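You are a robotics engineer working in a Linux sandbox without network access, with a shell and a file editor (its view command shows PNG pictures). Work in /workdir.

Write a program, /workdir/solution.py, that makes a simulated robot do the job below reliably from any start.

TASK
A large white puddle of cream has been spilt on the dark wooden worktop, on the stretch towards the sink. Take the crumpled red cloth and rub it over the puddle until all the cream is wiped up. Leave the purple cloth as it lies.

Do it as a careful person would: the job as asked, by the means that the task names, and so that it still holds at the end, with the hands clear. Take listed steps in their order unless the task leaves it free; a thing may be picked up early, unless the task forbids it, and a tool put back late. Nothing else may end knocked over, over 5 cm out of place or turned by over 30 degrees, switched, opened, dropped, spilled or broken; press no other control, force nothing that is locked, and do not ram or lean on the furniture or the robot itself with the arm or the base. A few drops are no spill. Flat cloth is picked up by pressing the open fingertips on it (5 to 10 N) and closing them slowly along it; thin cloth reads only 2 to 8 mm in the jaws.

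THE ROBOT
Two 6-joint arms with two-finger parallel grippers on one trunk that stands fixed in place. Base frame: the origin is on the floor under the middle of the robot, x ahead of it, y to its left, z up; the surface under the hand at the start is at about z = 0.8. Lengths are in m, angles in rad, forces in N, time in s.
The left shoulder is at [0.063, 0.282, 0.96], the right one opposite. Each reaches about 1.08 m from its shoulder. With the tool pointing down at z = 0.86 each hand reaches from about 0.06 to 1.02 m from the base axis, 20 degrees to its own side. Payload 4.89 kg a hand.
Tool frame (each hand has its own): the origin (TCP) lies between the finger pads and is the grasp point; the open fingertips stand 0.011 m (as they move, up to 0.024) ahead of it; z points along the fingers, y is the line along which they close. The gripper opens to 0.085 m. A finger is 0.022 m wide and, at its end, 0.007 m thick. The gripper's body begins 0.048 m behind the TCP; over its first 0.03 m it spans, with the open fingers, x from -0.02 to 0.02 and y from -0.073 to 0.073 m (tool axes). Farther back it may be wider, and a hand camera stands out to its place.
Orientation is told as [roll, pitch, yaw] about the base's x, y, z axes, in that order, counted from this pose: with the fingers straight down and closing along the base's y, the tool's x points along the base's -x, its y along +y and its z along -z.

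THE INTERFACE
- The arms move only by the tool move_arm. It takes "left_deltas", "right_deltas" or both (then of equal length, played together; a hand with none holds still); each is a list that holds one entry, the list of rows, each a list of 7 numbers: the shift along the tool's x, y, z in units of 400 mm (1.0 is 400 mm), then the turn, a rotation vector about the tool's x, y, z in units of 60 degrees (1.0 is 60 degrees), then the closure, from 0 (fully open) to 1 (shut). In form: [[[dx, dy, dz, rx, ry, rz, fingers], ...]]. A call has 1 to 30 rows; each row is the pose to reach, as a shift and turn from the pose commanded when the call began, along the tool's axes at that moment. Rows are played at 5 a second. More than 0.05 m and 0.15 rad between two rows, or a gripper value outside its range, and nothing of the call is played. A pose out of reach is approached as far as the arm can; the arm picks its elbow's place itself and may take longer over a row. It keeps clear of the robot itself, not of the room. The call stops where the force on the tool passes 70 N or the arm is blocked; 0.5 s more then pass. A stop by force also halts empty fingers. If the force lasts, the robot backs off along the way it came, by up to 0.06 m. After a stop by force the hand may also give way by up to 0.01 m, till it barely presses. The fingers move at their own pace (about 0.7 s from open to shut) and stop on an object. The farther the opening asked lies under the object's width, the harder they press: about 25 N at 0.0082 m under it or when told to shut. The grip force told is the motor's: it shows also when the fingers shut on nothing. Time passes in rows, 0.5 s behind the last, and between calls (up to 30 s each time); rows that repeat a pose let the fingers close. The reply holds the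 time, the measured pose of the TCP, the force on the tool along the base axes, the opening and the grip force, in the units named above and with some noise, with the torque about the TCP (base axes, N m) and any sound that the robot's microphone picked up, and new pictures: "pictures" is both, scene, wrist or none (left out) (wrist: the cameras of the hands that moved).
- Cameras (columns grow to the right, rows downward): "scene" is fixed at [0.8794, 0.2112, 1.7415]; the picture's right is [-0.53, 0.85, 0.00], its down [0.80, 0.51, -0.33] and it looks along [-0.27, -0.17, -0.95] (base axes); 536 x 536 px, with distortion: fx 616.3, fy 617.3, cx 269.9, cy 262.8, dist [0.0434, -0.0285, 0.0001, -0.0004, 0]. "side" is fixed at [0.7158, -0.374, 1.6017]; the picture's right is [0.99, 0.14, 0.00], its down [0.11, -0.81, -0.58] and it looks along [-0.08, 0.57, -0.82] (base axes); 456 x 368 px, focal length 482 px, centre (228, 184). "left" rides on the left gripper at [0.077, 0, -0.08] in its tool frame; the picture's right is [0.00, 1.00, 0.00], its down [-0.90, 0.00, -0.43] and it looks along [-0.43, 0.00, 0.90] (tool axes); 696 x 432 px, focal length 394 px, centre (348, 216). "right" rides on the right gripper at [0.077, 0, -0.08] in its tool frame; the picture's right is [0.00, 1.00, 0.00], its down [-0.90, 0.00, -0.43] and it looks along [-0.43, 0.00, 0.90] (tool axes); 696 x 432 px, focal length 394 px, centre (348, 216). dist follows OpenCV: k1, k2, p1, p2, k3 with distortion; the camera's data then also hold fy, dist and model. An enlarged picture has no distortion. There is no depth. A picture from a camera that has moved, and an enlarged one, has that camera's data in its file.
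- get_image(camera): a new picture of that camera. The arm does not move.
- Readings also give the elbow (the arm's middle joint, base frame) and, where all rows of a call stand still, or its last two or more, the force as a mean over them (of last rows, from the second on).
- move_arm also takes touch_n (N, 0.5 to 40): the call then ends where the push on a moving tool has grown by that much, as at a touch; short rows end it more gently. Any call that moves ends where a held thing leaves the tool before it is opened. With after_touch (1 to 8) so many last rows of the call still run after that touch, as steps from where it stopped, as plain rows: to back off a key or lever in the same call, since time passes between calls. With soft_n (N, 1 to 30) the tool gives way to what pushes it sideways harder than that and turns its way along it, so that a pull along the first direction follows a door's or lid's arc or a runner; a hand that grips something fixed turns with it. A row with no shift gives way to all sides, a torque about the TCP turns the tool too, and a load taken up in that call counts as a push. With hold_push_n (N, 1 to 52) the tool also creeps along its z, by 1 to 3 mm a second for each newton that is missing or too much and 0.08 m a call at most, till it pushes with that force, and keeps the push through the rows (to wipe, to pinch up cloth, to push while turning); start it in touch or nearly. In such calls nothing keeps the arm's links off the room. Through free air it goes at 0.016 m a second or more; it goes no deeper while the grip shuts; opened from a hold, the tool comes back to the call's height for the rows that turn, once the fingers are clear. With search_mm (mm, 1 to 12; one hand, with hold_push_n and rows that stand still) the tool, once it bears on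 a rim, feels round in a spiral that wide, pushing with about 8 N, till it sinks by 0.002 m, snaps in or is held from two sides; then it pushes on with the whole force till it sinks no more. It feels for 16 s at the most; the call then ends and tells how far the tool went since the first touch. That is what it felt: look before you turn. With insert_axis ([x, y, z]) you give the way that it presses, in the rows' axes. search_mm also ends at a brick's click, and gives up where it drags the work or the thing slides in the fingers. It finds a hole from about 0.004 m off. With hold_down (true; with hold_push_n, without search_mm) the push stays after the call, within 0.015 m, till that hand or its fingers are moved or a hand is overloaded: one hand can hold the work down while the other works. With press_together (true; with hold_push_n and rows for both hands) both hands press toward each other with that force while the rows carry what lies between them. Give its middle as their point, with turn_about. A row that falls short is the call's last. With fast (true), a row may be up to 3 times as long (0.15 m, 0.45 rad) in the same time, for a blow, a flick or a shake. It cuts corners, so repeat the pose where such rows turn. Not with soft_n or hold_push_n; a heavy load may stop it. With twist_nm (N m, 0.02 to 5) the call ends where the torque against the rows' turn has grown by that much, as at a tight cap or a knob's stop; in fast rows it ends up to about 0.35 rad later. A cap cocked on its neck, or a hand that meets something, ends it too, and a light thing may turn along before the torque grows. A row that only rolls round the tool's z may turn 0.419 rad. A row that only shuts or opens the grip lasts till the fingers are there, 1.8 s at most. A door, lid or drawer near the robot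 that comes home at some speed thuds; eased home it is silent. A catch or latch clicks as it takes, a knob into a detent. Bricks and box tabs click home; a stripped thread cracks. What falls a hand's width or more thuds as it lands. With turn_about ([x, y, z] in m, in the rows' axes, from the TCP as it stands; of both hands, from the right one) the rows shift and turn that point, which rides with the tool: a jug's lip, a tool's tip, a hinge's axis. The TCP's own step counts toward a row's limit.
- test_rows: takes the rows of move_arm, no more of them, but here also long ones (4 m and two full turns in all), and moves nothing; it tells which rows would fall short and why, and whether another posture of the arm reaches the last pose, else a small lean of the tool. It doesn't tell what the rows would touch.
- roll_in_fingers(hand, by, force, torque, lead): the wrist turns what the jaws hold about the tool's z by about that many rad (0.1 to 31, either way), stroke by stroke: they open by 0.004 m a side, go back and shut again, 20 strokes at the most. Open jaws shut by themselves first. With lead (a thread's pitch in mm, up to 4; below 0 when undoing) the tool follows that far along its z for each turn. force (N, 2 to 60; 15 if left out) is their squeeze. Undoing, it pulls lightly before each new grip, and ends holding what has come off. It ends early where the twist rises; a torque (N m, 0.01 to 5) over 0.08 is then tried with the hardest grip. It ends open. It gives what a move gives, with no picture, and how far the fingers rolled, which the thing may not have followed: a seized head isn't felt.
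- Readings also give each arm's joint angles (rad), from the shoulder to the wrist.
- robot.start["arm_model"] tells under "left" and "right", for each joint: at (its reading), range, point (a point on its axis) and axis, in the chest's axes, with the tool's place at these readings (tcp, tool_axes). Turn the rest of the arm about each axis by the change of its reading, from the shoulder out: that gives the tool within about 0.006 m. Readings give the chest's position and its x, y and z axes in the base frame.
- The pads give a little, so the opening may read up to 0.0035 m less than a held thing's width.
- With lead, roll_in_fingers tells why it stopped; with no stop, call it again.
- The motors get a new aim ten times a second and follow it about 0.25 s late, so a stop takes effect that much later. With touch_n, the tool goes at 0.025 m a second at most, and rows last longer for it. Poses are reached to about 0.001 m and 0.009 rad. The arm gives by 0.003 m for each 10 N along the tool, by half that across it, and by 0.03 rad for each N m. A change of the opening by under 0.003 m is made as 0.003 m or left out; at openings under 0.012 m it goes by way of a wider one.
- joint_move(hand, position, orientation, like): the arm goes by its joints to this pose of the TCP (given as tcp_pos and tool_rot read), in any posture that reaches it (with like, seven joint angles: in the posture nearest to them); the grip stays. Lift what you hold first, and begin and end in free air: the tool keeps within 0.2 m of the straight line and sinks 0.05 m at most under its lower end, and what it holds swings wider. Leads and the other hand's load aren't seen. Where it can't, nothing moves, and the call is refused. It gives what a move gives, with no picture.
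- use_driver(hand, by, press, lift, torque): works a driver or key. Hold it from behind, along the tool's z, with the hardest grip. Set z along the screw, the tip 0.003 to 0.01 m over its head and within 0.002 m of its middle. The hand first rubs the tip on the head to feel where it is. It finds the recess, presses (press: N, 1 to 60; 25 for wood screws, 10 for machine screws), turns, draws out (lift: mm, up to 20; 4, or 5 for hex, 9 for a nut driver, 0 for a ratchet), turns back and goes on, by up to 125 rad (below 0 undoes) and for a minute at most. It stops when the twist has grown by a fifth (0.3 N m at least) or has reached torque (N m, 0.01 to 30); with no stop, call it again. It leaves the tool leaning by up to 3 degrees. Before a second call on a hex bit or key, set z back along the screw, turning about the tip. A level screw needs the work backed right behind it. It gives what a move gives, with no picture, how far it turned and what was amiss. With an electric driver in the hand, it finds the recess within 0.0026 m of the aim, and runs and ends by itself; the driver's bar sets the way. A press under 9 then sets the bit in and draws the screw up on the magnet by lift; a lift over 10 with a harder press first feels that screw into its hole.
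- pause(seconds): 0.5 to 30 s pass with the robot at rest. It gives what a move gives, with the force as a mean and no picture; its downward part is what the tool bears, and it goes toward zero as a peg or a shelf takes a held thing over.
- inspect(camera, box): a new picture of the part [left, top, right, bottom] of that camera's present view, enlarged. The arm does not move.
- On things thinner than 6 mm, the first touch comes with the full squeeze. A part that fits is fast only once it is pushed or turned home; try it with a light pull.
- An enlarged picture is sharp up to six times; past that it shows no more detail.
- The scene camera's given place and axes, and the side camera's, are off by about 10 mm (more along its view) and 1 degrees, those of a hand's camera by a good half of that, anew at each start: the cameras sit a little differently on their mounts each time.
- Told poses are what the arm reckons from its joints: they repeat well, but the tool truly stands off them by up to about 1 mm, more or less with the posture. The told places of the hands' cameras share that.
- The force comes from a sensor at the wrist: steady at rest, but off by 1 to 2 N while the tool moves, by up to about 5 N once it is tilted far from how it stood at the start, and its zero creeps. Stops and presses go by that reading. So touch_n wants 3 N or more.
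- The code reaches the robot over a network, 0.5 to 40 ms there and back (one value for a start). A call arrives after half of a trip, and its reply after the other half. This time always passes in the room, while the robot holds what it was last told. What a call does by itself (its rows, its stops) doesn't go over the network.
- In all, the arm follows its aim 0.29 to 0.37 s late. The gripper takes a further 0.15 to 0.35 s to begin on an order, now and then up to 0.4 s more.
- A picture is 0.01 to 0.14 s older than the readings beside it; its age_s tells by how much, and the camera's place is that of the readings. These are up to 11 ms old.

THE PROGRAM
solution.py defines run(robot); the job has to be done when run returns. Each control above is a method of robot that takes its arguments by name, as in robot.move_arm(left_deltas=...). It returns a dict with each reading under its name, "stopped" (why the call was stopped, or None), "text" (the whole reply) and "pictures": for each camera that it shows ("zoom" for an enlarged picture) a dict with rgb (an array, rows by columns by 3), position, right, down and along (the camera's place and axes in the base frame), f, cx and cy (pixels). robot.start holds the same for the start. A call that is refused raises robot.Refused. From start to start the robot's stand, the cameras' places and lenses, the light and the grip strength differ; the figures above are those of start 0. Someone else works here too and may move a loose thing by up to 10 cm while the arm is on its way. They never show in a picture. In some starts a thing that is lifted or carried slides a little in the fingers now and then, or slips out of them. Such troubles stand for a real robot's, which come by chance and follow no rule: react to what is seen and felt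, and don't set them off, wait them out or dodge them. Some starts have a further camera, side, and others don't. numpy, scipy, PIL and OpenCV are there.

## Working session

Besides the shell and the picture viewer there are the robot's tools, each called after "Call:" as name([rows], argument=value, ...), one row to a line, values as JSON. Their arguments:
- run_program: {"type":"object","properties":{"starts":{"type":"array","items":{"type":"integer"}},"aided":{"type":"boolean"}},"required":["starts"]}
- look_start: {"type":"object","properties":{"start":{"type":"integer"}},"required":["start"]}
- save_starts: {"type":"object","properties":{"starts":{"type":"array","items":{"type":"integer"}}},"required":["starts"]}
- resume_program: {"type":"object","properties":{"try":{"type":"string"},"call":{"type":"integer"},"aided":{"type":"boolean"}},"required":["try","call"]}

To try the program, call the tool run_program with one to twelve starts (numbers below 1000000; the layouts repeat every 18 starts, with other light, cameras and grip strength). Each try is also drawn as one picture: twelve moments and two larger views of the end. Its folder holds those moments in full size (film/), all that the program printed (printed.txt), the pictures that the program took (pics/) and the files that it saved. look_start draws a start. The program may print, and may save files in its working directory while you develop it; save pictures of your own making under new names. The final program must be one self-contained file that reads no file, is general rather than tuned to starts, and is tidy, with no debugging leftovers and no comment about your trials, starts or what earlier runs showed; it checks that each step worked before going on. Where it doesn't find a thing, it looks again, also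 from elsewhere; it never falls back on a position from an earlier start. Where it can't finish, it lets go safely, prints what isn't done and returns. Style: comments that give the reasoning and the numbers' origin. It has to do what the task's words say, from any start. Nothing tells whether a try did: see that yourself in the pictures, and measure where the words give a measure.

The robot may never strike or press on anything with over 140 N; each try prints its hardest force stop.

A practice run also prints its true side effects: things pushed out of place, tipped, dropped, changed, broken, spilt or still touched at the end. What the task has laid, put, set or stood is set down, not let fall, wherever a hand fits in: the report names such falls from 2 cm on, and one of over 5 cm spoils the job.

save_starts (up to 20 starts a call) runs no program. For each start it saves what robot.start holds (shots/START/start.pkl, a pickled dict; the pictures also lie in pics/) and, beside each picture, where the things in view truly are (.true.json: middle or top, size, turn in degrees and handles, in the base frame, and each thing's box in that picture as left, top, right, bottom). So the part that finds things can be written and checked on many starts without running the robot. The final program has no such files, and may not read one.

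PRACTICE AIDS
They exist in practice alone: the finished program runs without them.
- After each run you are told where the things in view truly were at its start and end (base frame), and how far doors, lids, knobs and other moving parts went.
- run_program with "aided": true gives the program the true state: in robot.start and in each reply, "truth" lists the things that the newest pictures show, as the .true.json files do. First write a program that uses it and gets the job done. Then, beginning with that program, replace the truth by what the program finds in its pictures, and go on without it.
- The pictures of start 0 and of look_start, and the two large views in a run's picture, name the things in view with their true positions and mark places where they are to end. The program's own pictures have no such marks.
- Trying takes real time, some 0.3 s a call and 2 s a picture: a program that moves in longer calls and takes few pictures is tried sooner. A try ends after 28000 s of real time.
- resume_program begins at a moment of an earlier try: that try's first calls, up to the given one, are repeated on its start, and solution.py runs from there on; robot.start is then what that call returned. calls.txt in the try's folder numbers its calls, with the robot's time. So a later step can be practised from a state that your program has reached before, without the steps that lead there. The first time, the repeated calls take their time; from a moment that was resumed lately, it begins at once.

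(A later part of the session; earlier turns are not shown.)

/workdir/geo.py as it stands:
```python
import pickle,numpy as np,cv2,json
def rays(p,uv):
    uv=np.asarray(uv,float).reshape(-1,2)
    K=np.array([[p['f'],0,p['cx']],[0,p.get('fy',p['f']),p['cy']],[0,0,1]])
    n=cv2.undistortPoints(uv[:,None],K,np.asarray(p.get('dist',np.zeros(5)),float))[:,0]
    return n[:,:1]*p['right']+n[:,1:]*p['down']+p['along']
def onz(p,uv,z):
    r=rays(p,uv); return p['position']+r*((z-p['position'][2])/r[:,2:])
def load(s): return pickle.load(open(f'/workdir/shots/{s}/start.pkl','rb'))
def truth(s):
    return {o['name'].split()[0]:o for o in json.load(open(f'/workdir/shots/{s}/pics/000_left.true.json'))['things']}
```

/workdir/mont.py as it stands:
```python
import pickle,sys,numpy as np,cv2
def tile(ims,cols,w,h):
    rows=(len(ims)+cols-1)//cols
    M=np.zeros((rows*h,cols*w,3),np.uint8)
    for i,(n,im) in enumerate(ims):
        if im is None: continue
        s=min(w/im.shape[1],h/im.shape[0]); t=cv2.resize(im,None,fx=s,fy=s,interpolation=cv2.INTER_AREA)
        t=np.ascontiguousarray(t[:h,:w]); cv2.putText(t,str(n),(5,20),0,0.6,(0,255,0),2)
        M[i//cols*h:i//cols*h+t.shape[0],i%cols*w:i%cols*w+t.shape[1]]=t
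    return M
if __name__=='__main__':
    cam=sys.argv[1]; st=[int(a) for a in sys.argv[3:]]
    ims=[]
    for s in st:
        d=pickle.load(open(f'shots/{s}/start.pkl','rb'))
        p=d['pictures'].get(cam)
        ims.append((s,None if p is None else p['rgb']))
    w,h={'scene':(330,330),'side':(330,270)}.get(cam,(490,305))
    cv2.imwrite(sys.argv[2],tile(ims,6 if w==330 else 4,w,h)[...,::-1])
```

```bash
cd /workdir; cat > solution.py <<'E'
"""Wipe the puddle of cream off the worktop with the red cloth.

The hand nearest to the puddle wipes. If the cloth lies beyond its reach, the
other hand first fetches it to a clear spot between them. The cloth is rubbed
over the puddle in spirals under a steady push and laid down again; then the
hand's camera compares the place with a picture taken beforehand, and whatever
still shows is wiped again. A cloth that is missed, moved or lost is looked for
and taken anew.

Lengths are in m, angles in rad and forces in N, all in the base frame.
"""
import cv2
import numpy as np
from scipy.spatial.transform import Rotation

# --- The room ---------------------------------------------------------------
TOP_Z = 0.80                # the worktop, as the task gives it
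CLOTH_Z = TOP_Z + 0.02      # half the height of a crumpled cloth
# A pale bar top overhangs the back of the worktop. Its heights are triangulated
# from the fixed cameras; where its edge runs is measured anew by find_ledge.
LEDGE_TOP_Z = TOP_Z + 0.26
LEDGE_UNDER_Z = TOP_Z + 0.21

# --- The robot --------------------------------------------------------------
FINGERS_DOWN = np.diag([-1.0, 1.0, -1.0])       # tool axes at zero roll, pitch and yaw
HAND_CAMERA = np.array([0.077, 0.0, -0.08])     # in the tool frame
ROW_SHIFT, ROW_TURN, MAX_ROWS = 0.4, np.pi / 3, 30      # units and length of a call
OPEN, SHUT = 0.0, 1.0
# From the first joint's axis to an upright tool: the links add up to 0.92, and
# the rest keeps the elbow from stretching out.
REACH = 0.88
# The hand stands out 0.07 from its axis towards the ledge; 0.035 more covers
# the error of the fixed camera that finds the edge.
LEDGE_CLEARANCE = 0.105
MAX_LEAN = 0.55             # leaves the hand's camera 0.03 above the grasp point
PARK = np.array([0.55, 0.36, 1.10])     # left hand, ahead of its shoulder; the right mirrors it

# --- Handling the cloth -----------------------------------------------------
LOOK_BACK = 0.19            # from this far along its axis the hand sees a whole cloth
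NEAR_Z = TOP_Z + 0.075      # above the highest fold; lower than this the hand feels its way
CARRY_Z = TOP_Z + 0.14      # the cloth hangs about 0.11 below the fingers
TOUCH_N = 4                 # clear of the 1 to 2 N that the sensor errs by in motion
PINCH_N = 7                 # the task advises 5 to 10 N
WIPE_N = 8                  # a firm rub whose drag stays far below the 25 N grip
EMPTY_OPENING = 0.002       # even thin cloth reads more than this in the jaws
WIPE_PITCH = 0.02           # about a fingertip's width, so that the turns overlap
WIPE_STEP = 0.02            # per row, which makes 0.1 m/s
WIPE_MARGIN = 0.02          # the cloth presses the cream out by about this much
WIPE_SPIRALS = 3            # one lifts the bulk, one the film, one the last specks
MAX_WIPES = 5
MAX_SETBACKS = 10

# --- The map: all pictures are laid onto one level grid, x down and y across --
CELL = 0.002
GRID = np.stack(np.meshgrid(np.arange(0.35, 1.15, CELL), np.arange(-0.8, 0.8, CELL),
                            indexing="ij"), axis=-1)


class Setback(Exception):
    """A step did not work, but can be tried again after a new look."""


class GiveUp(Exception):
    """The job cannot be finished."""


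# ============================================================================
# Seeing
# ============================================================================

def top_view(picture, z):
    """The picture as it falls on the map at height z, and the cells that it covers."""
    rays = np.dstack([GRID, np.full(GRID.shape[:2], z)]) - picture["position"]
    depth = np.maximum(rays @ picture["along"], 1e-3)
    a, b = rays @ picture["right"] / depth, rays @ picture["down"] / depth
    # The lens model folds back far outside the picture, hence the cap.
    r2 = np.minimum(a * a + b * b, 2.0)
    k1, k2, p1, p2, k3 = picture.get("dist", np.zeros(5))
    radial = 1 + r2 * (k1 + r2 * (k2 + r2 * k3))
    u = picture["cx"] + picture["f"] * (a * radial + 2 * p1 * a * b + p2 * (r2 + 2 * a * a))
    v = picture["cy"] + picture.get("fy", picture["f"]) * (
        b * radial + 2 * p2 * a * b + p1 * (r2 + 2 * b * b))
    height, width = picture["rgb"].shape[:2]
    seen = (r2 < 2.0) & (u >= 0) & (u <= width - 1) & (v >= 0) & (v <= height - 1)
    smooth = cv2.GaussianBlur(picture["rgb"].astype(np.float32), (0, 0), 1.0)   # against grain
    view = cv2.remap(smooth, np.where(seen, u, -9).astype(np.float32),
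                     np.where(seen, v, -9).astype(np.float32), cv2.INTER_LINEAR)
    return view, seen


def distance_from(mask):
    """Each cell's distance from the nearest cell of the mask."""
    return cv2.distanceTransform((~mask).astype(np.uint8), cv2.DIST_L2, 5).clip(0, 1e3) * CELL


def blobs(mask, min_area):
    """The connected parts of a mask that cover min_area (m2) or more, largest first."""
    _, labels, stats, _ = cv2.connectedComponentsWithStats(mask.astype(np.uint8))
    areas = stats[1:, cv2.CC_STAT_AREA] * CELL ** 2
    return [labels == k + 1 for k in np.argsort(-areas) if areas[k] >= min_area]


def middle(mask):
    return GRID[mask].mean(axis=0)


def best_cell(score, allowed):
    return GRID[allowed][np.argmax(score[allowed])]


def is_red(rgb):
    """The wood is reddish too, but has more green than blue: this measure is 0.5 and more
    on the cloth, in light or shade, and 0.3 at most on the wood."""
    r, g, b = np.moveaxis(rgb.astype(np.float32), -1, 0)
    return ((r - 2 * g + b) / (r + 10) > 0.41) & (r > 1.5 * b) & (r > 20)


def is_purple(rgb):
    """Blue far over green, which neither bluish glints nor the arms' blue caps reach."""
    r, g, b = np.moveaxis(rgb.astype(np.float32), -1, 0)
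    return ((b - g) / (b + 10) > 0.35) & (r > g) & (b > r)


def find_cloth(picture, has_colour):
    """The cells under the cloth of that colour, or None."""
    mask = has_colour(top_view(picture, CLOTH_Z)[0]).astype(np.uint8)
    mask = cv2.morphologyEx(mask, cv2.MORPH_OPEN, np.ones((3, 3)))      # drops specks
    mask = cv2.morphologyEx(mask, cv2.MORPH_CLOSE, np.ones((7, 7)))     # bridges dark folds
    found = blobs(mask, 0.002)      # a tenth of a cloth: the rest may be hidden
    return found[0] if found else None


def find_ledge(picture):
    """The x of the bar top's front edge, or None. It is the one large pale area."""
    view, seen = top_view(picture, LEDGE_TOP_Z)
    found = blobs(view.min(axis=2) > 60, 0.02)
    if not found:
        return None
    ledge = found[0]
    # Where the picture's border cuts the bar off, the outline is not its edge.
    edge = ledge[1:] & ~ledge[:-1] & (distance_from(~seen)[1:] > 0.01)
    return float(np.median(GRID[1:][edge][:, 0])) if edge.any() else None


def find_puddles(picture, ledge_x):
    """Masks of what may be cream on the open worktop, the most likely first.

    Cream is evenly white right up to a sharp rim. Lamps glint as brightly on the varnish,
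    but fade out slowly, and white crockery or robot parts are shaded."""
    view, seen = top_view(picture, TOP_Z)
    white = view.min(axis=2)
    found = []
    for level in (150, 120, 90, 65):    # exposure differs; high levels part cream from a glint
        for blob in blobs((white > level) & seen, 0.0015):
            away = distance_from(blob)
            inside = white[distance_from(~blob) > 0.005]
            around = white[(away > 0.005) & (away < 0.012) & seen]
            known = any((blob & other).any() for other in found)
            if known or not inside.size or not around.size:
                continue
            dim, usual = np.percentile(inside, [10, 50])
            if (dim > 0.85 * usual and np.percentile(around, 40) < 0.55 * usual
                    and blob.sum() * CELL ** 2 < 0.05 and middle(blob)[0] < ledge_x):
                found.append(blob)
    return sorted(found, key=np.count_nonzero, reverse=True)


def find_residue(before, after, puddle, region):
    """The cells of the region that are still whiter than bare wood.

    Both pictures are from one pose, so the first shows the bare wood everywhere but under
    the puddle, where it is filled in from around. Blue tells cream from brown wood best."""
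    (old, seen_old), (new, seen_new) = top_view(before, TOP_Z), top_view(after, TOP_Z)
    cloths = is_red(old) | is_red(new) | is_purple(old) | is_purple(new)
    region = region & seen_old & seen_new & (distance_from(cloths) > 0.01)
    old, new = old[..., 2], new[..., 2]
    covered = distance_from(puddle) < 0.008     # with its blurred rim
    bare = region & ~covered
    new = new * np.median(old[bare] + 1) / np.median(new[bare] + 1)     # equal exposure
    weight = cv2.GaussianBlur(bare.astype(np.float32), (0, 0), 0.02 / CELL)
    filled = cv2.GaussianBlur(old * bare, (0, 0), 0.02 / CELL) / np.maximum(weight, 1e-6)
    wood = np.where(covered, filled, old)
    cream = np.median(old[puddle])
    share = cv2.GaussianBlur((new - wood) / (cream - np.median(old[bare])), (0, 0), 1.0)
    # As a share of the cream's contrast: over the camera's grain where the wood is known,
    # and over the wood's own figure where it is filled in.
    residue = region & (share > np.where(covered, 0.10, 0.05))
    return np.any(blobs(residue, 2e-5) + [np.zeros_like(residue)], axis=0)


def pick_point(red, purple, ledge_x):
    """Where to pinch the red cloth: well inside it and near its middle, so that it hangs
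    short and even, with the open fingers off the purple cloth. None if there is no room."""
    allowed = red & (GRID[..., 0] < ledge_x)
    if purple is not None:
        # The open fingertips cover 0.022 by 0.1; this leaves them 0.02 all round.
        footprint = np.ones((round(0.062 / CELL), round(0.14 / CELL)), np.uint8)
        allowed &= cv2.dilate(purple.astype(np.uint8), footprint) == 0
    if not allowed.any():
        return None
    off_middle = np.linalg.norm(GRID - middle(red), axis=-1)
    return best_cell(distance_from(~red) - off_middle, allowed)


def spiral(centre, radius):
    """Points WIPE_STEP apart that wind from the rim in to the centre."""
    points, angle = [], np.pi / 2
    while radius > 0:
        points.append(centre + radius * np.array([np.cos(angle), np.sin(angle)]))
        turn = min(WIPE_STEP / radius, 1.0)
        angle += turn
        radius -= WIPE_PITCH * turn / (2 * np.pi)
    return np.array(points)


# ============================================================================
# Moving
# ============================================================================

def tool_axes(lean):
    """Fingers down and closing along y, their tips leaning ahead by that angle."""
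    return Rotation.from_euler("y", -lean).as_matrix() @ FINGERS_DOWN


class Hand:
    """One arm, moved by poses in the base frame."""

    def __init__(self, robot, name):
        self.robot, self.name = robot, name
        self.reading = robot.start
        self.grip = OPEN
        self.side = 1 if name == "left" else -1
        first_joint = robot.start["arm_model"][name]["point"][0]
        self.base = (np.array(robot.start["chest position"]) + first_joint)[:2]

    @property
    def position(self):
        return np.array(self.reading[self.name + "_tcp_pos"])

    @property
    def axes(self):
        angles = self.reading[self.name + "_tool_rot"]
        return Rotation.from_euler("xyz", angles).as_matrix() @ FINGERS_DOWN

    @property
    def opening(self):
        return self.reading[self.name + "_opening"]

    def distance(self, xy):
        return np.linalg.norm(xy - self.base, axis=-1)

    def picture(self):
        return self.robot.get_image(camera=self.name)["pictures"][self.name]

    def play(self, points, turns, grips, **options):
        """One call through these points, turned by these rotation vectors of the tool."""
        shifts = (np.asarray(points) - self.position) @ self.axes
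        rows = np.column_stack([shifts / ROW_SHIFT, np.asarray(turns) / ROW_TURN, grips])
        self.reading = self.robot.move_arm(**{self.name + "_deltas": [rows.tolist()]}, **options)

    def straight(self, target, lean, step, **options):
        """Head straight for a pose, in rows no longer than step and 0.1 rad."""
        turn = Rotation.from_matrix(self.axes.T @ tool_axes(lean)).as_rotvec()
        shift = np.asarray(target) - self.position
        count = int(max(np.linalg.norm(shift) / step, np.linalg.norm(turn) / 0.1)) + 1
        part = np.arange(1, min(count, MAX_ROWS) + 1)[:, None] / count
        self.play(self.position + part * shift, part * turn, np.full(len(part), self.grip),
                  **options)
        if count > MAX_ROWS and not self.reading["stopped"]:
            self.straight(target, lean, step, **options)

    def move(self, target, lean):
        """Go to a pose through free air, more gently with the cloth in hand."""
        self.straight(target, lean, 0.02 if self.grip == SHUT else 0.035)
        self.check_hold()
        if np.linalg.norm(self.position - target) > 0.015:
            raise Setback(f"the {self.name} hand fell short: "
                          f"{self.reading['stopped'] or 'out of reach'}")

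    def along_axis(self, point, lean, z):
        """The place at height z on the tool's axis through that point."""
        axis = tool_axes(lean)[:, 2]
        return point + axis * (z - point[2]) / axis[2]

    def touch_down(self, xy, lean):
        """Come down along the tool's axis until the fingers bear on the worktop at xy."""
        point = np.array([*xy, CLOTH_Z])
        self.move(self.along_axis(point, lean, NEAR_Z), lean)
        for _ in range(3):      # a stiff fold or the sensor's noise may end it too high
            self.straight(self.along_axis(point, lean, TOP_Z), lean, 0.005, touch_n=TOUCH_N)
            self.check_hold()
            # Shut fingertips are 0.024 ahead of the grasp point, with 0.03 of cloth at most.
            if self.position[2] < TOP_Z + 0.055:
                return
        raise Setback(f"something is in the way under the {self.name} hand")

    def rise(self, z):
        """Back off along the tool's axis, the way that is known to clear the ledge."""
        if self.position[2] < z:
            lean = np.arcsin(self.axes[0, 2])
            self.move(self.along_axis(self.position, lean, z), lean)

    def fingers(self, grips, **options):
        count = len(grips)
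        self.play([self.position] * count, np.zeros((count, 3)), grips, **options)
        self.grip = grips[-1]

    def pinch(self):
        """Build up the push, shut slowly along the cloth, and let the grip settle."""
        self.fingers([OPEN] * 3 + list(np.linspace(OPEN, SHUT, 12)) + [SHUT] * 4,
                     hold_push_n=PINCH_N)
        self.check_hold()

    def release(self):
        self.fingers(list(np.linspace(self.grip, OPEN, 6)) + [OPEN] * 3)

    def rub(self, path):
        """Follow a level path while pushing on the worktop."""
        for part in np.array_split(path, -(-len(path) // MAX_ROWS)):
            count = len(part)
            self.play(np.column_stack([part, np.full(count, self.position[2])]),
                      np.zeros((count, 3)), np.full(count, SHUT), hold_push_n=WIPE_N)
            self.check_hold()
            if np.linalg.norm(self.position[:2] - part[-1]) > 0.015:
                raise Setback(f"the wipe fell short: {self.reading['stopped'] or 'out of reach'}")

    def holds_cloth(self):
        return self.grip == SHUT and self.opening > EMPTY_OPENING

    def check_hold(self):
        if self.grip == SHUT and not self.holds_cloth():
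            raise Setback(f"the cloth is not in the {self.name} hand")

    def park(self):
        self.rise(CARRY_Z)
        self.move(PARK * [1, self.side, 1], 0.0)


# ============================================================================
# The job
# ============================================================================

class Job:
    def __init__(self, robot):
        self.robot = robot
        self.hands = [Hand(robot, "left"), Hand(robot, "right")]
        self.ledge_x = None
        self.wiper = self.helper = None
        self.puddle = self.dirty = None     # the cream as first seen, and what is left of it
        self.view_point = self.before = None        # where the puddle was pictured, and how
        self.purple = np.zeros(GRID.shape[:2], bool)    # wherever the purple cloth has been seen
        self.worktop = np.zeros(GRID.shape[:2], bool)   # cells known to be on the worktop
        self.wipes = 0

    # --- Looking ------------------------------------------------------------

    def fixed_pictures(self):
        """New pictures from the fixed cameras, the one that looks straight down first."""
        for name in ("scene", "side"):
            if name in self.robot.start["pictures"]:
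                yield self.robot.get_image(camera=name)["pictures"][name]

    def search(self):
        """Pictures from ever more places: as things stand, then along the worktop."""
        yield from self.fixed_pictures()
        for hand in self.hands:
            yield hand.picture()
        for hand in self.hands:
            for y in (0.0, 0.25, 0.5):      # a hand's view is about 0.6 wide
                hand.move([PARK[0], y * hand.side, PARK[2]], 0.3)
                yield hand.picture()
            hand.park()
        yield from self.fixed_pictures()

    def note_purple(self, picture):
        purple = find_cloth(picture, is_purple)
        if purple is not None:
            self.purple |= purple
        return purple

    def look_at_spill(self):
        """The wiping hand's picture of the spill. It looks 50 degrees off the vertical:
        there the varnish mirrors the ledge's dark underside instead of the lamps, and with
        this lean the fingers stay below the spill in the picture."""
        lean = 0.5
        camera = np.array([self.view_point[0] - 0.30, self.view_point[1], TOP_Z + 0.25])
        self.wiper.move(camera - tool_axes(lean) @ HAND_CAMERA, lean)
        return self.wiper.picture()

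    def survey(self):
        """Find the ledge and the puddle, and keep a close picture of the puddle."""
        for hand in self.hands:
            hand.park()
        edges = (find_ledge(picture) for picture in self.fixed_pictures())
        self.ledge_x = next((x for x in edges if x is not None), None)
        if self.ledge_x is None:
            raise GiveUp("the edge of the bar top is not to be seen, so the arms keep back")
        for picture in self.search():
            for guess in find_puddles(picture, self.ledge_x):
                self.view_point = middle(guess)
                self.wiper, self.helper = sorted(
                    self.hands, key=lambda hand: hand.distance(self.view_point))
                if self.wiper.distance(self.view_point) < REACH and self.confirm_puddle():
                    return
        raise GiveUp("no puddle of cream is to be seen")

    def confirm_puddle(self):
        """Only what lies flat on the worktop shows at the same place from a second side."""
        self.helper.park()
        picture = self.look_at_spill()
        self.wiper.park()
        for puddle in find_puddles(picture, self.ledge_x):
            if np.linalg.norm(middle(puddle) - self.view_point) < 0.07:
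                self.puddle = self.dirty = puddle
                self.before = picture
                self.worktop |= puddle
                return True
        return False

    def locate_red(self):
        for picture in self.search():
            self.note_purple(picture)
            red = find_cloth(picture, is_red)
            if red is not None:
                return middle(red)
        raise GiveUp("the red cloth is not to be seen")

    # --- Planning -----------------------------------------------------------

    def lean_at(self, x):
        """The least lean at which a tool with its tip on the worktop at x clears the ledge."""
        ahead, above = self.ledge_x - x, LEDGE_UNDER_Z - CLOTH_Z
        lean = np.arcsin(LEDGE_CLEARANCE / np.hypot(ahead, above)) - np.arctan2(ahead, above)
        return float(np.clip(lean, 0.0, MAX_LEAN))

    def clear_spot(self):
        """The place in reach of both hands that is farthest from the cream and from the
        purple cloth. Whatever lies between things on the worktop is worktop too."""
        for picture in self.fixed_pictures():
            self.note_purple(picture)
        outline = cv2.convexHull(cv2.findNonZero((self.worktop | self.purple).astype(np.uint8)))
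        allowed = cv2.fillConvexPoly(np.zeros(GRID.shape[:2], np.uint8), outline, 1) > 0
        allowed &= GRID[..., 0] < self.ledge_x - LEDGE_CLEARANCE
        for hand in self.hands:
            allowed &= hand.distance(GRID) < REACH - 0.04   # the cloth may settle off the spot
        if not allowed.any():
            raise GiveUp("there is no clear place for the cloth")
        return best_cell(distance_from(self.puddle | self.dirty | self.purple), allowed)

    # --- Steps --------------------------------------------------------------

    def take_cloth(self, hand, aim):
        """Pinch the red cloth, which lies at about aim, and lift it."""
        for _ in range(5):      # until a look from right over it agrees with the aim
            aim = np.array([min(aim[0], self.ledge_x), aim[1]])
            lean = self.lean_at(aim[0])
            hand.move(np.array([*aim, CLOTH_Z]) - LOOK_BACK * tool_axes(lean)[:, 2], lean)
            picture = hand.picture()
            red = find_cloth(picture, is_red)
            if red is None:
                raise Setback("the red cloth is not where it was seen")
            point = pick_point(red, self.note_purple(picture), self.ledge_x)
            if point is None:
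                raise Setback("there is no room for the fingers on the red cloth")
            aim, error = point, np.linalg.norm(point - aim)
            if error < 0.02:
                break
        else:
            raise Setback("the red cloth does not keep its place")
        self.worktop |= red
        hand.touch_down(aim, self.lean_at(aim[0]))
        self.check_cloth_at_fingers(hand)
        hand.pinch()
        hand.rise(CARRY_Z)
        self.check_cloth_at_fingers(hand)
        print(f"The {hand.name} hand holds the cloth, {1000 * hand.opening:.0f} mm thick.")

    @staticmethod
    def check_cloth_at_fingers(hand):
        """The fingertips show two thirds down their camera's picture, and about its middle
        lies what is between them. That has to be the red cloth, and none of the purple."""
        rgb = hand.picture()["rgb"]
        height, width = rgb.shape[:2]
        between = cv2.blur(rgb[height // 2:height * 5 // 6, width // 3:width * 2 // 3], (5, 5))
        if is_red(between).mean() < 0.15 or is_purple(between).mean() > 0.15:
            raise Setback(f"the {hand.name} camera does not show the red cloth at the fingers")

    def lay_down(self, hand):
        """Set the cloth down on a clear spot, let go and draw the hand back."""
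        spot = self.clear_spot()
        hand.rise(CARRY_Z)
        hand.move([*spot, CARRY_Z], 0.0)
        hand.touch_down(spot, 0.0)
        hand.release()
        hand.rise(CLOTH_Z + LOOK_BACK)
        # A cloth caught on a finger would be so near the camera that it seemed to cover
        # more than it does even when spread flat (0.3 by 0.25).
        red = find_cloth(hand.picture(), is_red)
        if red is None or red.sum() * CELL ** 2 > 0.075:
            raise Setback("the cloth does not lie where it was set down")
        hand.park()

    def bring_cloth_to_wiper(self):
        place = self.locate_red()
        if self.wiper.distance(place) > min(REACH, self.helper.distance(place) + 1.0) \
                and self.helper.distance(place) < self.wiper.distance(place):
            self.take_cloth(self.helper, place)
            self.lay_down(self.helper)
            place = self.locate_red()
        self.take_cloth(self.wiper, place)

    def wipe(self):
        """Rub over all that is dirty. The cloth comes down at the rim and winds inwards
        first, which gathers the cream instead of driving it apart."""
        centre, radius = cv2.minEnclosingCircle(GRID[self.dirty].astype(np.float32))
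        centre = np.array(centre)
        inward = spiral(centre, max(radius, 0.03) + WIPE_MARGIN)
        path = np.vstack([inward[::-1] if k % 2 else inward for k in range(WIPE_SPIRALS)])
        path[:, 0] = np.minimum(path[:, 0], self.ledge_x - 0.04)
        lean = self.lean_at(path[:, 0].max())
        self.wiper.move([*path[0], CARRY_Z], lean)
        self.wiper.touch_down(path[0], lean)
        self.check_cloth_at_fingers(self.wiper)
        self.wiper.rub(path)
        self.wipes += 1

    def inspect(self):
        """Look for what is left, as far out as the cloth's hem may have swept it."""
        region = distance_from(self.puddle | self.dirty) < 0.09
        self.dirty = find_residue(self.before, self.look_at_spill(), self.puddle, region)
        self.wiper.park()
        print(f"Cream left to be seen: {self.dirty.sum() * (100 * CELL) ** 2:.1f} cm2.")

    def let_go(self):
        """Get the hands empty and clear; a cloth in the fingers is first lowered where it is."""
        for hand in self.hands:
            try:
                if hand.holds_cloth():
                    lean = np.arcsin(hand.axes[0, 2])
                    hand.touch_down(hand.along_axis(hand.position, lean, CLOTH_Z)[:2], lean)
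            except Setback as setback:
                print(f"While lowering the cloth: {setback}.")
            try:
                if hand.grip != OPEN:
                    hand.release()
                hand.park()
            except Setback as setback:
                print(f"While drawing back: {setback}.")

    def step(self):
        """Do the next part of the job."""
        if self.puddle is None:
            self.survey()
        elif self.wipes >= MAX_WIPES:
            raise GiveUp("some cream still shows")
        else:
            self.bring_cloth_to_wiper()
            self.wipe()
            self.lay_down(self.wiper)
            self.inspect()

    def work(self):
        setbacks = 0
        while self.dirty is None or self.dirty.any():
            try:
                self.step()
            except Setback as setback:
                setbacks += 1
                if setbacks > MAX_SETBACKS:
                    raise GiveUp(str(setback)) from setback
                print(f"Trying again: {setback}.")
                self.let_go()


def run(robot):
    job = Job(robot)
    try:
        job.work()
        print("Done: the cream is wiped up and the red cloth lies on the worktop.")
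    except (GiveUp, robot.Refused) as reason:
        job.let_go()
        print(f"Not done, the cream is not all wiped up: {reason}.")
E
cat > tperc.py <<'E'
import sys,time,importlib,numpy as np
import solution as S
from geo import load,truth
for s in [int(a) for a in sys.argv[1:]]:
    d=load(s); T=truth(s); rc=np.array(T['red']['centre'][:2]); pc=np.array(T['purple']['centre'][:2]); pud=rc+[-0.106,-0.39]
    lx=S.find_ledge(d['pictures']['scene']); o=f"{s} ledge {lx-(rc[0]+0.058):+.3f}"
    if 'side' in d['pictures']:
        l2=S.find_ledge(d['pictures']['side']); o+=f" ({'None' if l2 is None else round(l2-(rc[0]+0.058),3)})"
    for cam,p in d['pictures'].items():
        r=S.find_cloth(p,S.is_red); pu=S.find_cloth(p,S.is_purple); P=S.find_puddles(p,lx)
        f=lambda m,c:'-' if m is None else f"{np.linalg.norm(S.middle(m)-c)*100:.0f}/{m.sum()*0.04:.0f}"
        o+=f" | {cam[:2]} R {f(r,rc)} P {f(pu,pc)} C {','.join(f(m,pud) for m in P)}"
        if cam=='left' and r is not None: o+=f" pick {np.round(S.pick_point(r,pu,lx)-rc,3)}"
    print(o)
E
time python3 tperc.py $(seq 0 37)
```

```text
0 ledge -0.002 (-0.004) | sc R 2/234 P 2/293 C 1/83,52/25 | ri R 5/154 P - C 0/81 | le R 1/327 P 1/309 C 62/391 pick [0.    0.007] | si R 2/261 P 2/331 C 57/212,0/63,42/33
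1 ledge +0.004 (0.002) | sc R 1/241 P 1/326 C 0/84 | ri R 10/34 P - C 1/85 | le R 1/284 P 1/325 C  pick [-0.008 -0.001] | si R 4/144 P 3/248 C 1/72
2 ledge -0.006 (0.0) | sc R 2/236 P 2/269 C 1/79,35/33 | ri R 5/127 P - C 1/85 | le R 4/209 P 1/228 C 59/180,3/37 pick [-0.038 -0.013] | si R 3/178 P 1/289 C 1/80,50/63,70/33
3 ledge -0.002 (0.0) | sc R 4/164 P 2/305 C 2/82,61/27 | ri R 7/113 P - C 0/83,30/32 | le R 1/269 P 1/309 C  pick [-0.012  0.009] | si R 1/272 P 2/364 C 2/69,32/36,33/26
4 ledge +0.000 (0.014) | sc R 3/208 P 2/306 C 2/82,41/33,29/17 | ri R - P - C 1/73 | le R 0/317 P 1/333 C 2/35 pick [-0.008  0.003] | si R 2/224 P 2/288 C 2/84,33/25,61/17
5 ledge +0.006 (0.002) | sc R 2/236 P 2/287 C 36/88,2/77 | ri R 2/160 P - C 1/85 | le R 1/293 P 2/301 C 3/33 pick [-0.022  0.001] | si R 1/263 P 1/343 C 1/74,35/29,22/17,36/16
6 ledge +0.002 (-0.006) | sc R 1/231 P 2/268 C 1/66,46/45,61/24 | ri R 35/76 P - C 0/83 | le R 1/285 P 1/293 C  pick [-0.014  0.005] | si R 1/266 P 1/344 C 59/271,2/54,59/30,36/23
7 ledge +0.014 (0.026) | sc R 2/220 P 2/308 C 2/70,36/21,65/20,32/16,19/16,38/16 | ri R - P - C 1/81 | le R 1/294 P 1/319 C 3/35 pick [-0.01   0.003] | si R 0/312 P 2/249 C 51/136,1/87,59/25
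8 ledge -0.006 (-0.012) | sc R 2/243 P 2/313 C 1/72,37/70,54/49 | ri R 35/45 P - C 0/89 | le R 4/192 P 2/259 C 54/240,37/18 pick [-0.038 -0.007] | si R 2/268 P 1/346 C 59/277,2/49,38/44,65/27
9 ledge -0.008 (-0.002) | sc R 5/230 P 4/322 C 4/83,40/16 | ri R - P - C 1/87 | le R 1/292 P 1/308 C  pick [-0.004  0.009] | si R 3/184 P 1/366 C 1/78
10 ledge +0.002 (0.004) | sc R 3/193 P 2/311 C 2/81,31/30,36/29,61/21 | ri R - P - C 1/81 | le R 2/227 P 1/298 C  pick [-0.016  0.013] | si R 2/288 P 2/384 C 91/312,63/216,2/63,30/16
11 ledge +0.004 (-0.006) | sc R 2/207 P 1/293 C 1/79,88/46,41/31 | ri R 11/39 P - C 0/80 | le R 1/256 P 0/326 C  pick [-0.002  0.013] | si R 3/230 P 1/353 C 1/53
12 ledge +0.018 (0.006) | sc R 2/255 P 2/290 C 55/197,2/79,36/19 | ri R 6/136 P - C 1/82 | le R 2/281 P 2/283 C  pick [-0.014 -0.009] | si R 2/214 P 1/276 C 1/85
13 ledge -0.026 (0.004) | sc R 4/231 P 3/313 C 3/70,38/19 | ri R 3/204 P - C 1/87 | le R 1/316 P 1/295 C 33/55,4/44 pick [0.    0.007] | si R 1/262 P 3/238 C 1/79,53/24
14 ledge +0.010 (0.014) | sc R 0/269 P 1/316 C 1/77,34/31,62/29,53/21 | ri R 8/70 P - C 1/87 | le R 4/213 P 2/235 C 55/107,3/33 pick [-0.038 -0.015] | si R 3/242 P 3/346 C 2/80
15 ledge +0.016 (-0.004) | sc R 1/239 P 2/269 C 2/81,34/44,63/24,28/15 | ri R 11/41 P - C 1/82 | le R 1/283 P 1/295 C 52/113,5/28 pick [-0.014  0.005] | si R 4/177 P 3/256 C 1/73
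16 ledge -0.006 (-0.034) | sc R 4/187 P 3/294 C 2/82,30/35,72/19 | ri R 8/92 P - C 0/78 | le R 1/299 P 2/317 C  pick [-0.018  0.001] | si R 1/351 P 3/261 C 52/223,2/94,48/15Traceback (most recent call last):
  File "/workdir/tperc.py", line 13, in <module>
    if cam=='left' and r is not None: o+=f" pick {np.round(S.pick_point(r,pu,lx)-rc,3)}"
                                                           ~~~~~~~~~~~~~~~~~~~~~^~~
TypeError: unsupported operand type(s) for -: 'NoneType' and 'float'

real	0m9.167s
user	0m8.167s
sys	0m1.791s
```

```bash
cd /workdir; cat > vis.py <<'E'
import sys,numpy as np,cv2
import solution as S
from geo import load
from mont import tile
def draw(p,lx):
    v,_=S.top_view(p,0.81); v=np.ascontiguousarray(v.clip(0,255).astype(np.uint8))
    for m,c in [(S.find_cloth(p,S.is_red),(255,255,0)),(S.find_cloth(p,S.is_purple),(0,255,255))]+[(m,(0,255,0)) for m in S.find_puddles(p,lx)]:
        if m is not None: cv2.drawContours(v,cv2.findContours(m.astype(np.uint8),1,1)[0],-1,c,1)
    r=int((lx-0.35)/S.CELL); cv2.line(v,(0,r),(800,r),(255,0,0),1)
    return v
if __name__=='__main__':
    ims=[]
    for a in sys.argv[1:]:
        s,c=a.split(':'); d=load(int(s)); ims.append((a,draw(d['pictures'][c],S.find_ledge(d['pictures']['scene']))))
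    cv2.imwrite('v/a.png',tile(ims,3,640,320)[...,::-1])
E
python3 vis.py 17:left 0:left 2:left 5:scene 12:scene 7:scene 6:right 3:right 10:side
```

```text
(no output)
```

View /workdir/v/a.png

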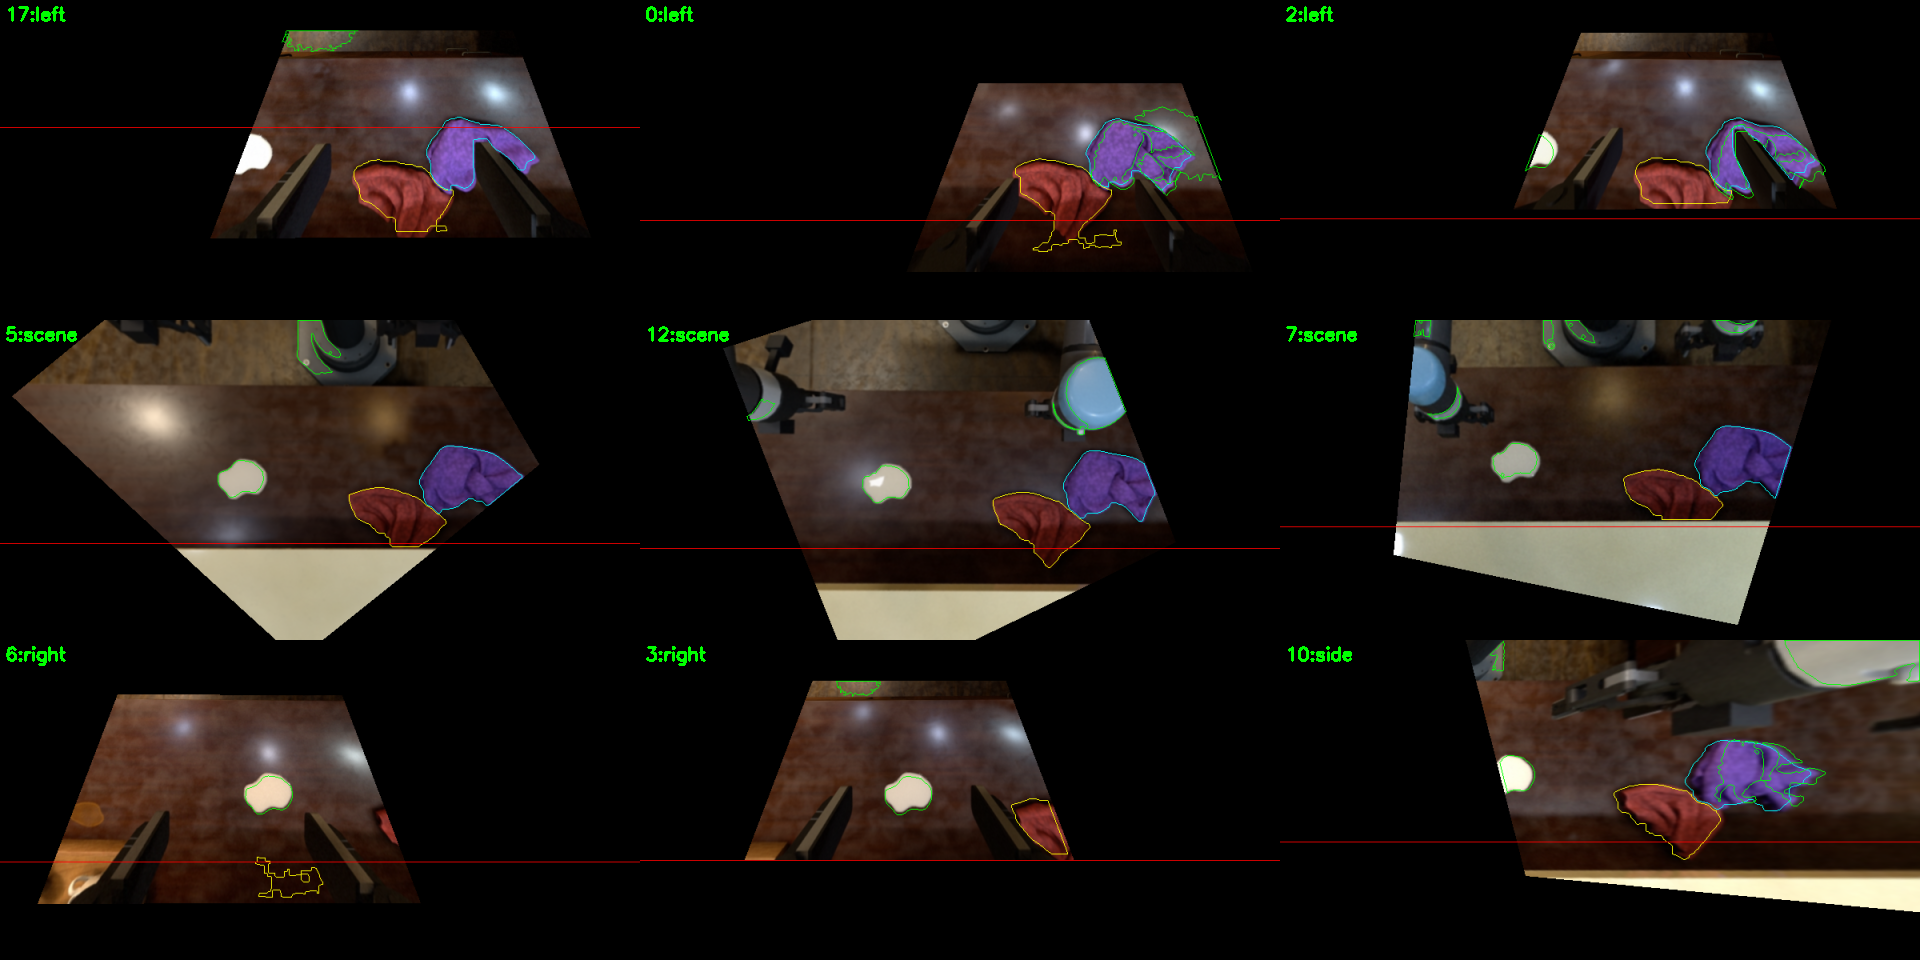

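```bash
cd /workdir; python3 - <<'E'
import numpy as np,cv2, solution as S
from geo import *
W=[];C=[]
for s in range(38):
    d=load(s); rc=np.array(truth(s)['red']['centre'][:2])
    for cam in ('left','right','scene','side'):
        if cam not in d['pictures']: continue
        v,seen=S.top_view(d['pictures'][cam],0.81); rel=S.GRID-rc
        wood=seen&(rel[...,0]>-0.25)&(rel[...,1]<-0.17)&(rel[...,1]>-0.6)
        w=v[wood]; 
        if len(w): W.append(w[::7])
        if cam=='left':
            cl=seen&(np.linalg.norm(rel-[0.06,0.025],axis=-1)<0.02); C.append(v[cl])
            cl=seen&(np.linalg.norm(rel-[0.0,0.0],axis=-1)<0.03); C.append(v[cl][::4])
W=np.vstack(W);C=np.vstack(C)
for lo,hi in [(10,20),(20,30),(30,40),(40,50),(50,60),(60,80),(80,120),(120,255)]:
    o=f'{lo}-{hi}'
    for n,A in(('wood',W),('cloth',C)):
        a=A[(A[:,0]>=lo)&(A[:,0]<hi)]
        if len(a)<5: continue
        r,g,b=a.T
        f=(r-2*g+b)/(r+10); f2=(r-2*g+b-8)/r; f3=(r-3*g+2*b)/(r+25)
        pc=[50,99,99.9] if n=='wood' else [5,20,50]
        o+=f'  {n} n={len(a)} med {np.median(a,0).round()} f {np.percentile(f,pc).round(2)} f2 {np.percentile(f2,pc).round(2)} f3 {np.percentile(f3,pc).round(2)}'
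    print(o)
E
```

```text
10-20  wood n=38934 med [15.  8.  4.] f [0.18 0.44 0.48] f2 [-0.27  0.24  0.3 ] f3 [0.08 0.31 0.39]  cloth n=65 med [15. 13. 21.] f [0.08 0.31 0.35] f2 [-0.44 -0.04  0.05] f3 [-0.04  0.34  0.4 ]
20-30  wood n=59839 med [25. 10.  5.] f [0.28 0.45 0.5 ] f2 [0.07 0.31 0.37] f3 [0.11 0.26 0.35]  cloth n=68 med [27.  3.  2.] f [0.56 0.6  0.62] f2 [0.46 0.52 0.56] f3 [0.37 0.41 0.43]
30-40  wood n=74925 med [35. 18. 11.] f [0.22 0.41 0.45] f2 [0.06 0.29 0.35] f3 [0.06 0.21 0.25]  cloth n=141 med [35.  5.  3.] f [0.58 0.61 0.63] f2 [0.51 0.55 0.59] f3 [0.4  0.43 0.45]
40-50  wood n=93322 med [45. 28. 20.] f [0.18 0.34 0.39] f2 [0.05 0.23 0.3 ] f3 [0.03 0.18 0.23]  cloth n=662 med [47.  7.  4.] f [0.6  0.62 0.64] f2 [0.56 0.58 0.61] f3 [0.43 0.44 0.46]
50-60  wood n=106057 med [55. 37. 28.] f [0.17 0.28 0.32] f2 [0.05 0.18 0.23] f3 [0.03 0.21 0.26]  cloth n=1305 med [56. 10.  6.] f [0.58 0.6  0.62] f2 [0.55 0.57 0.59] f3 [0.42 0.44 0.45]
60-80  wood n=159205 med [68. 49. 40.] f [0.17 0.25 0.27] f2 [0.07 0.17 0.19] f3 [0.06 0.24 0.28]  cloth n=5601 med [71. 18. 12.] f [0.55 0.57 0.59] f2 [0.52 0.54 0.56] f3 [0.4  0.41 0.44]
80-120  wood n=55849 med [89. 73. 64.] f [0.13 0.23 0.25] f2 [0.05 0.17 0.19] f3 [0.04 0.28 0.32]  cloth n=6272 med [94. 30. 22.] f [0.51 0.53 0.55] f2 [0.49 0.5  0.53] f3 [0.39 0.41 0.44]
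120-255  wood n=183217 med [171. 164. 141.] f [-0.11  0.1   0.16] f2 [-0.16  0.05  0.11] f3 [-0.24  0.16  0.32]  cloth n=2484 med [134.  56.  54.] f [0.49 0.5  0.52] f2 [0.47 0.48 0.5 ] f3 [0.42 0.43 0.45]
```

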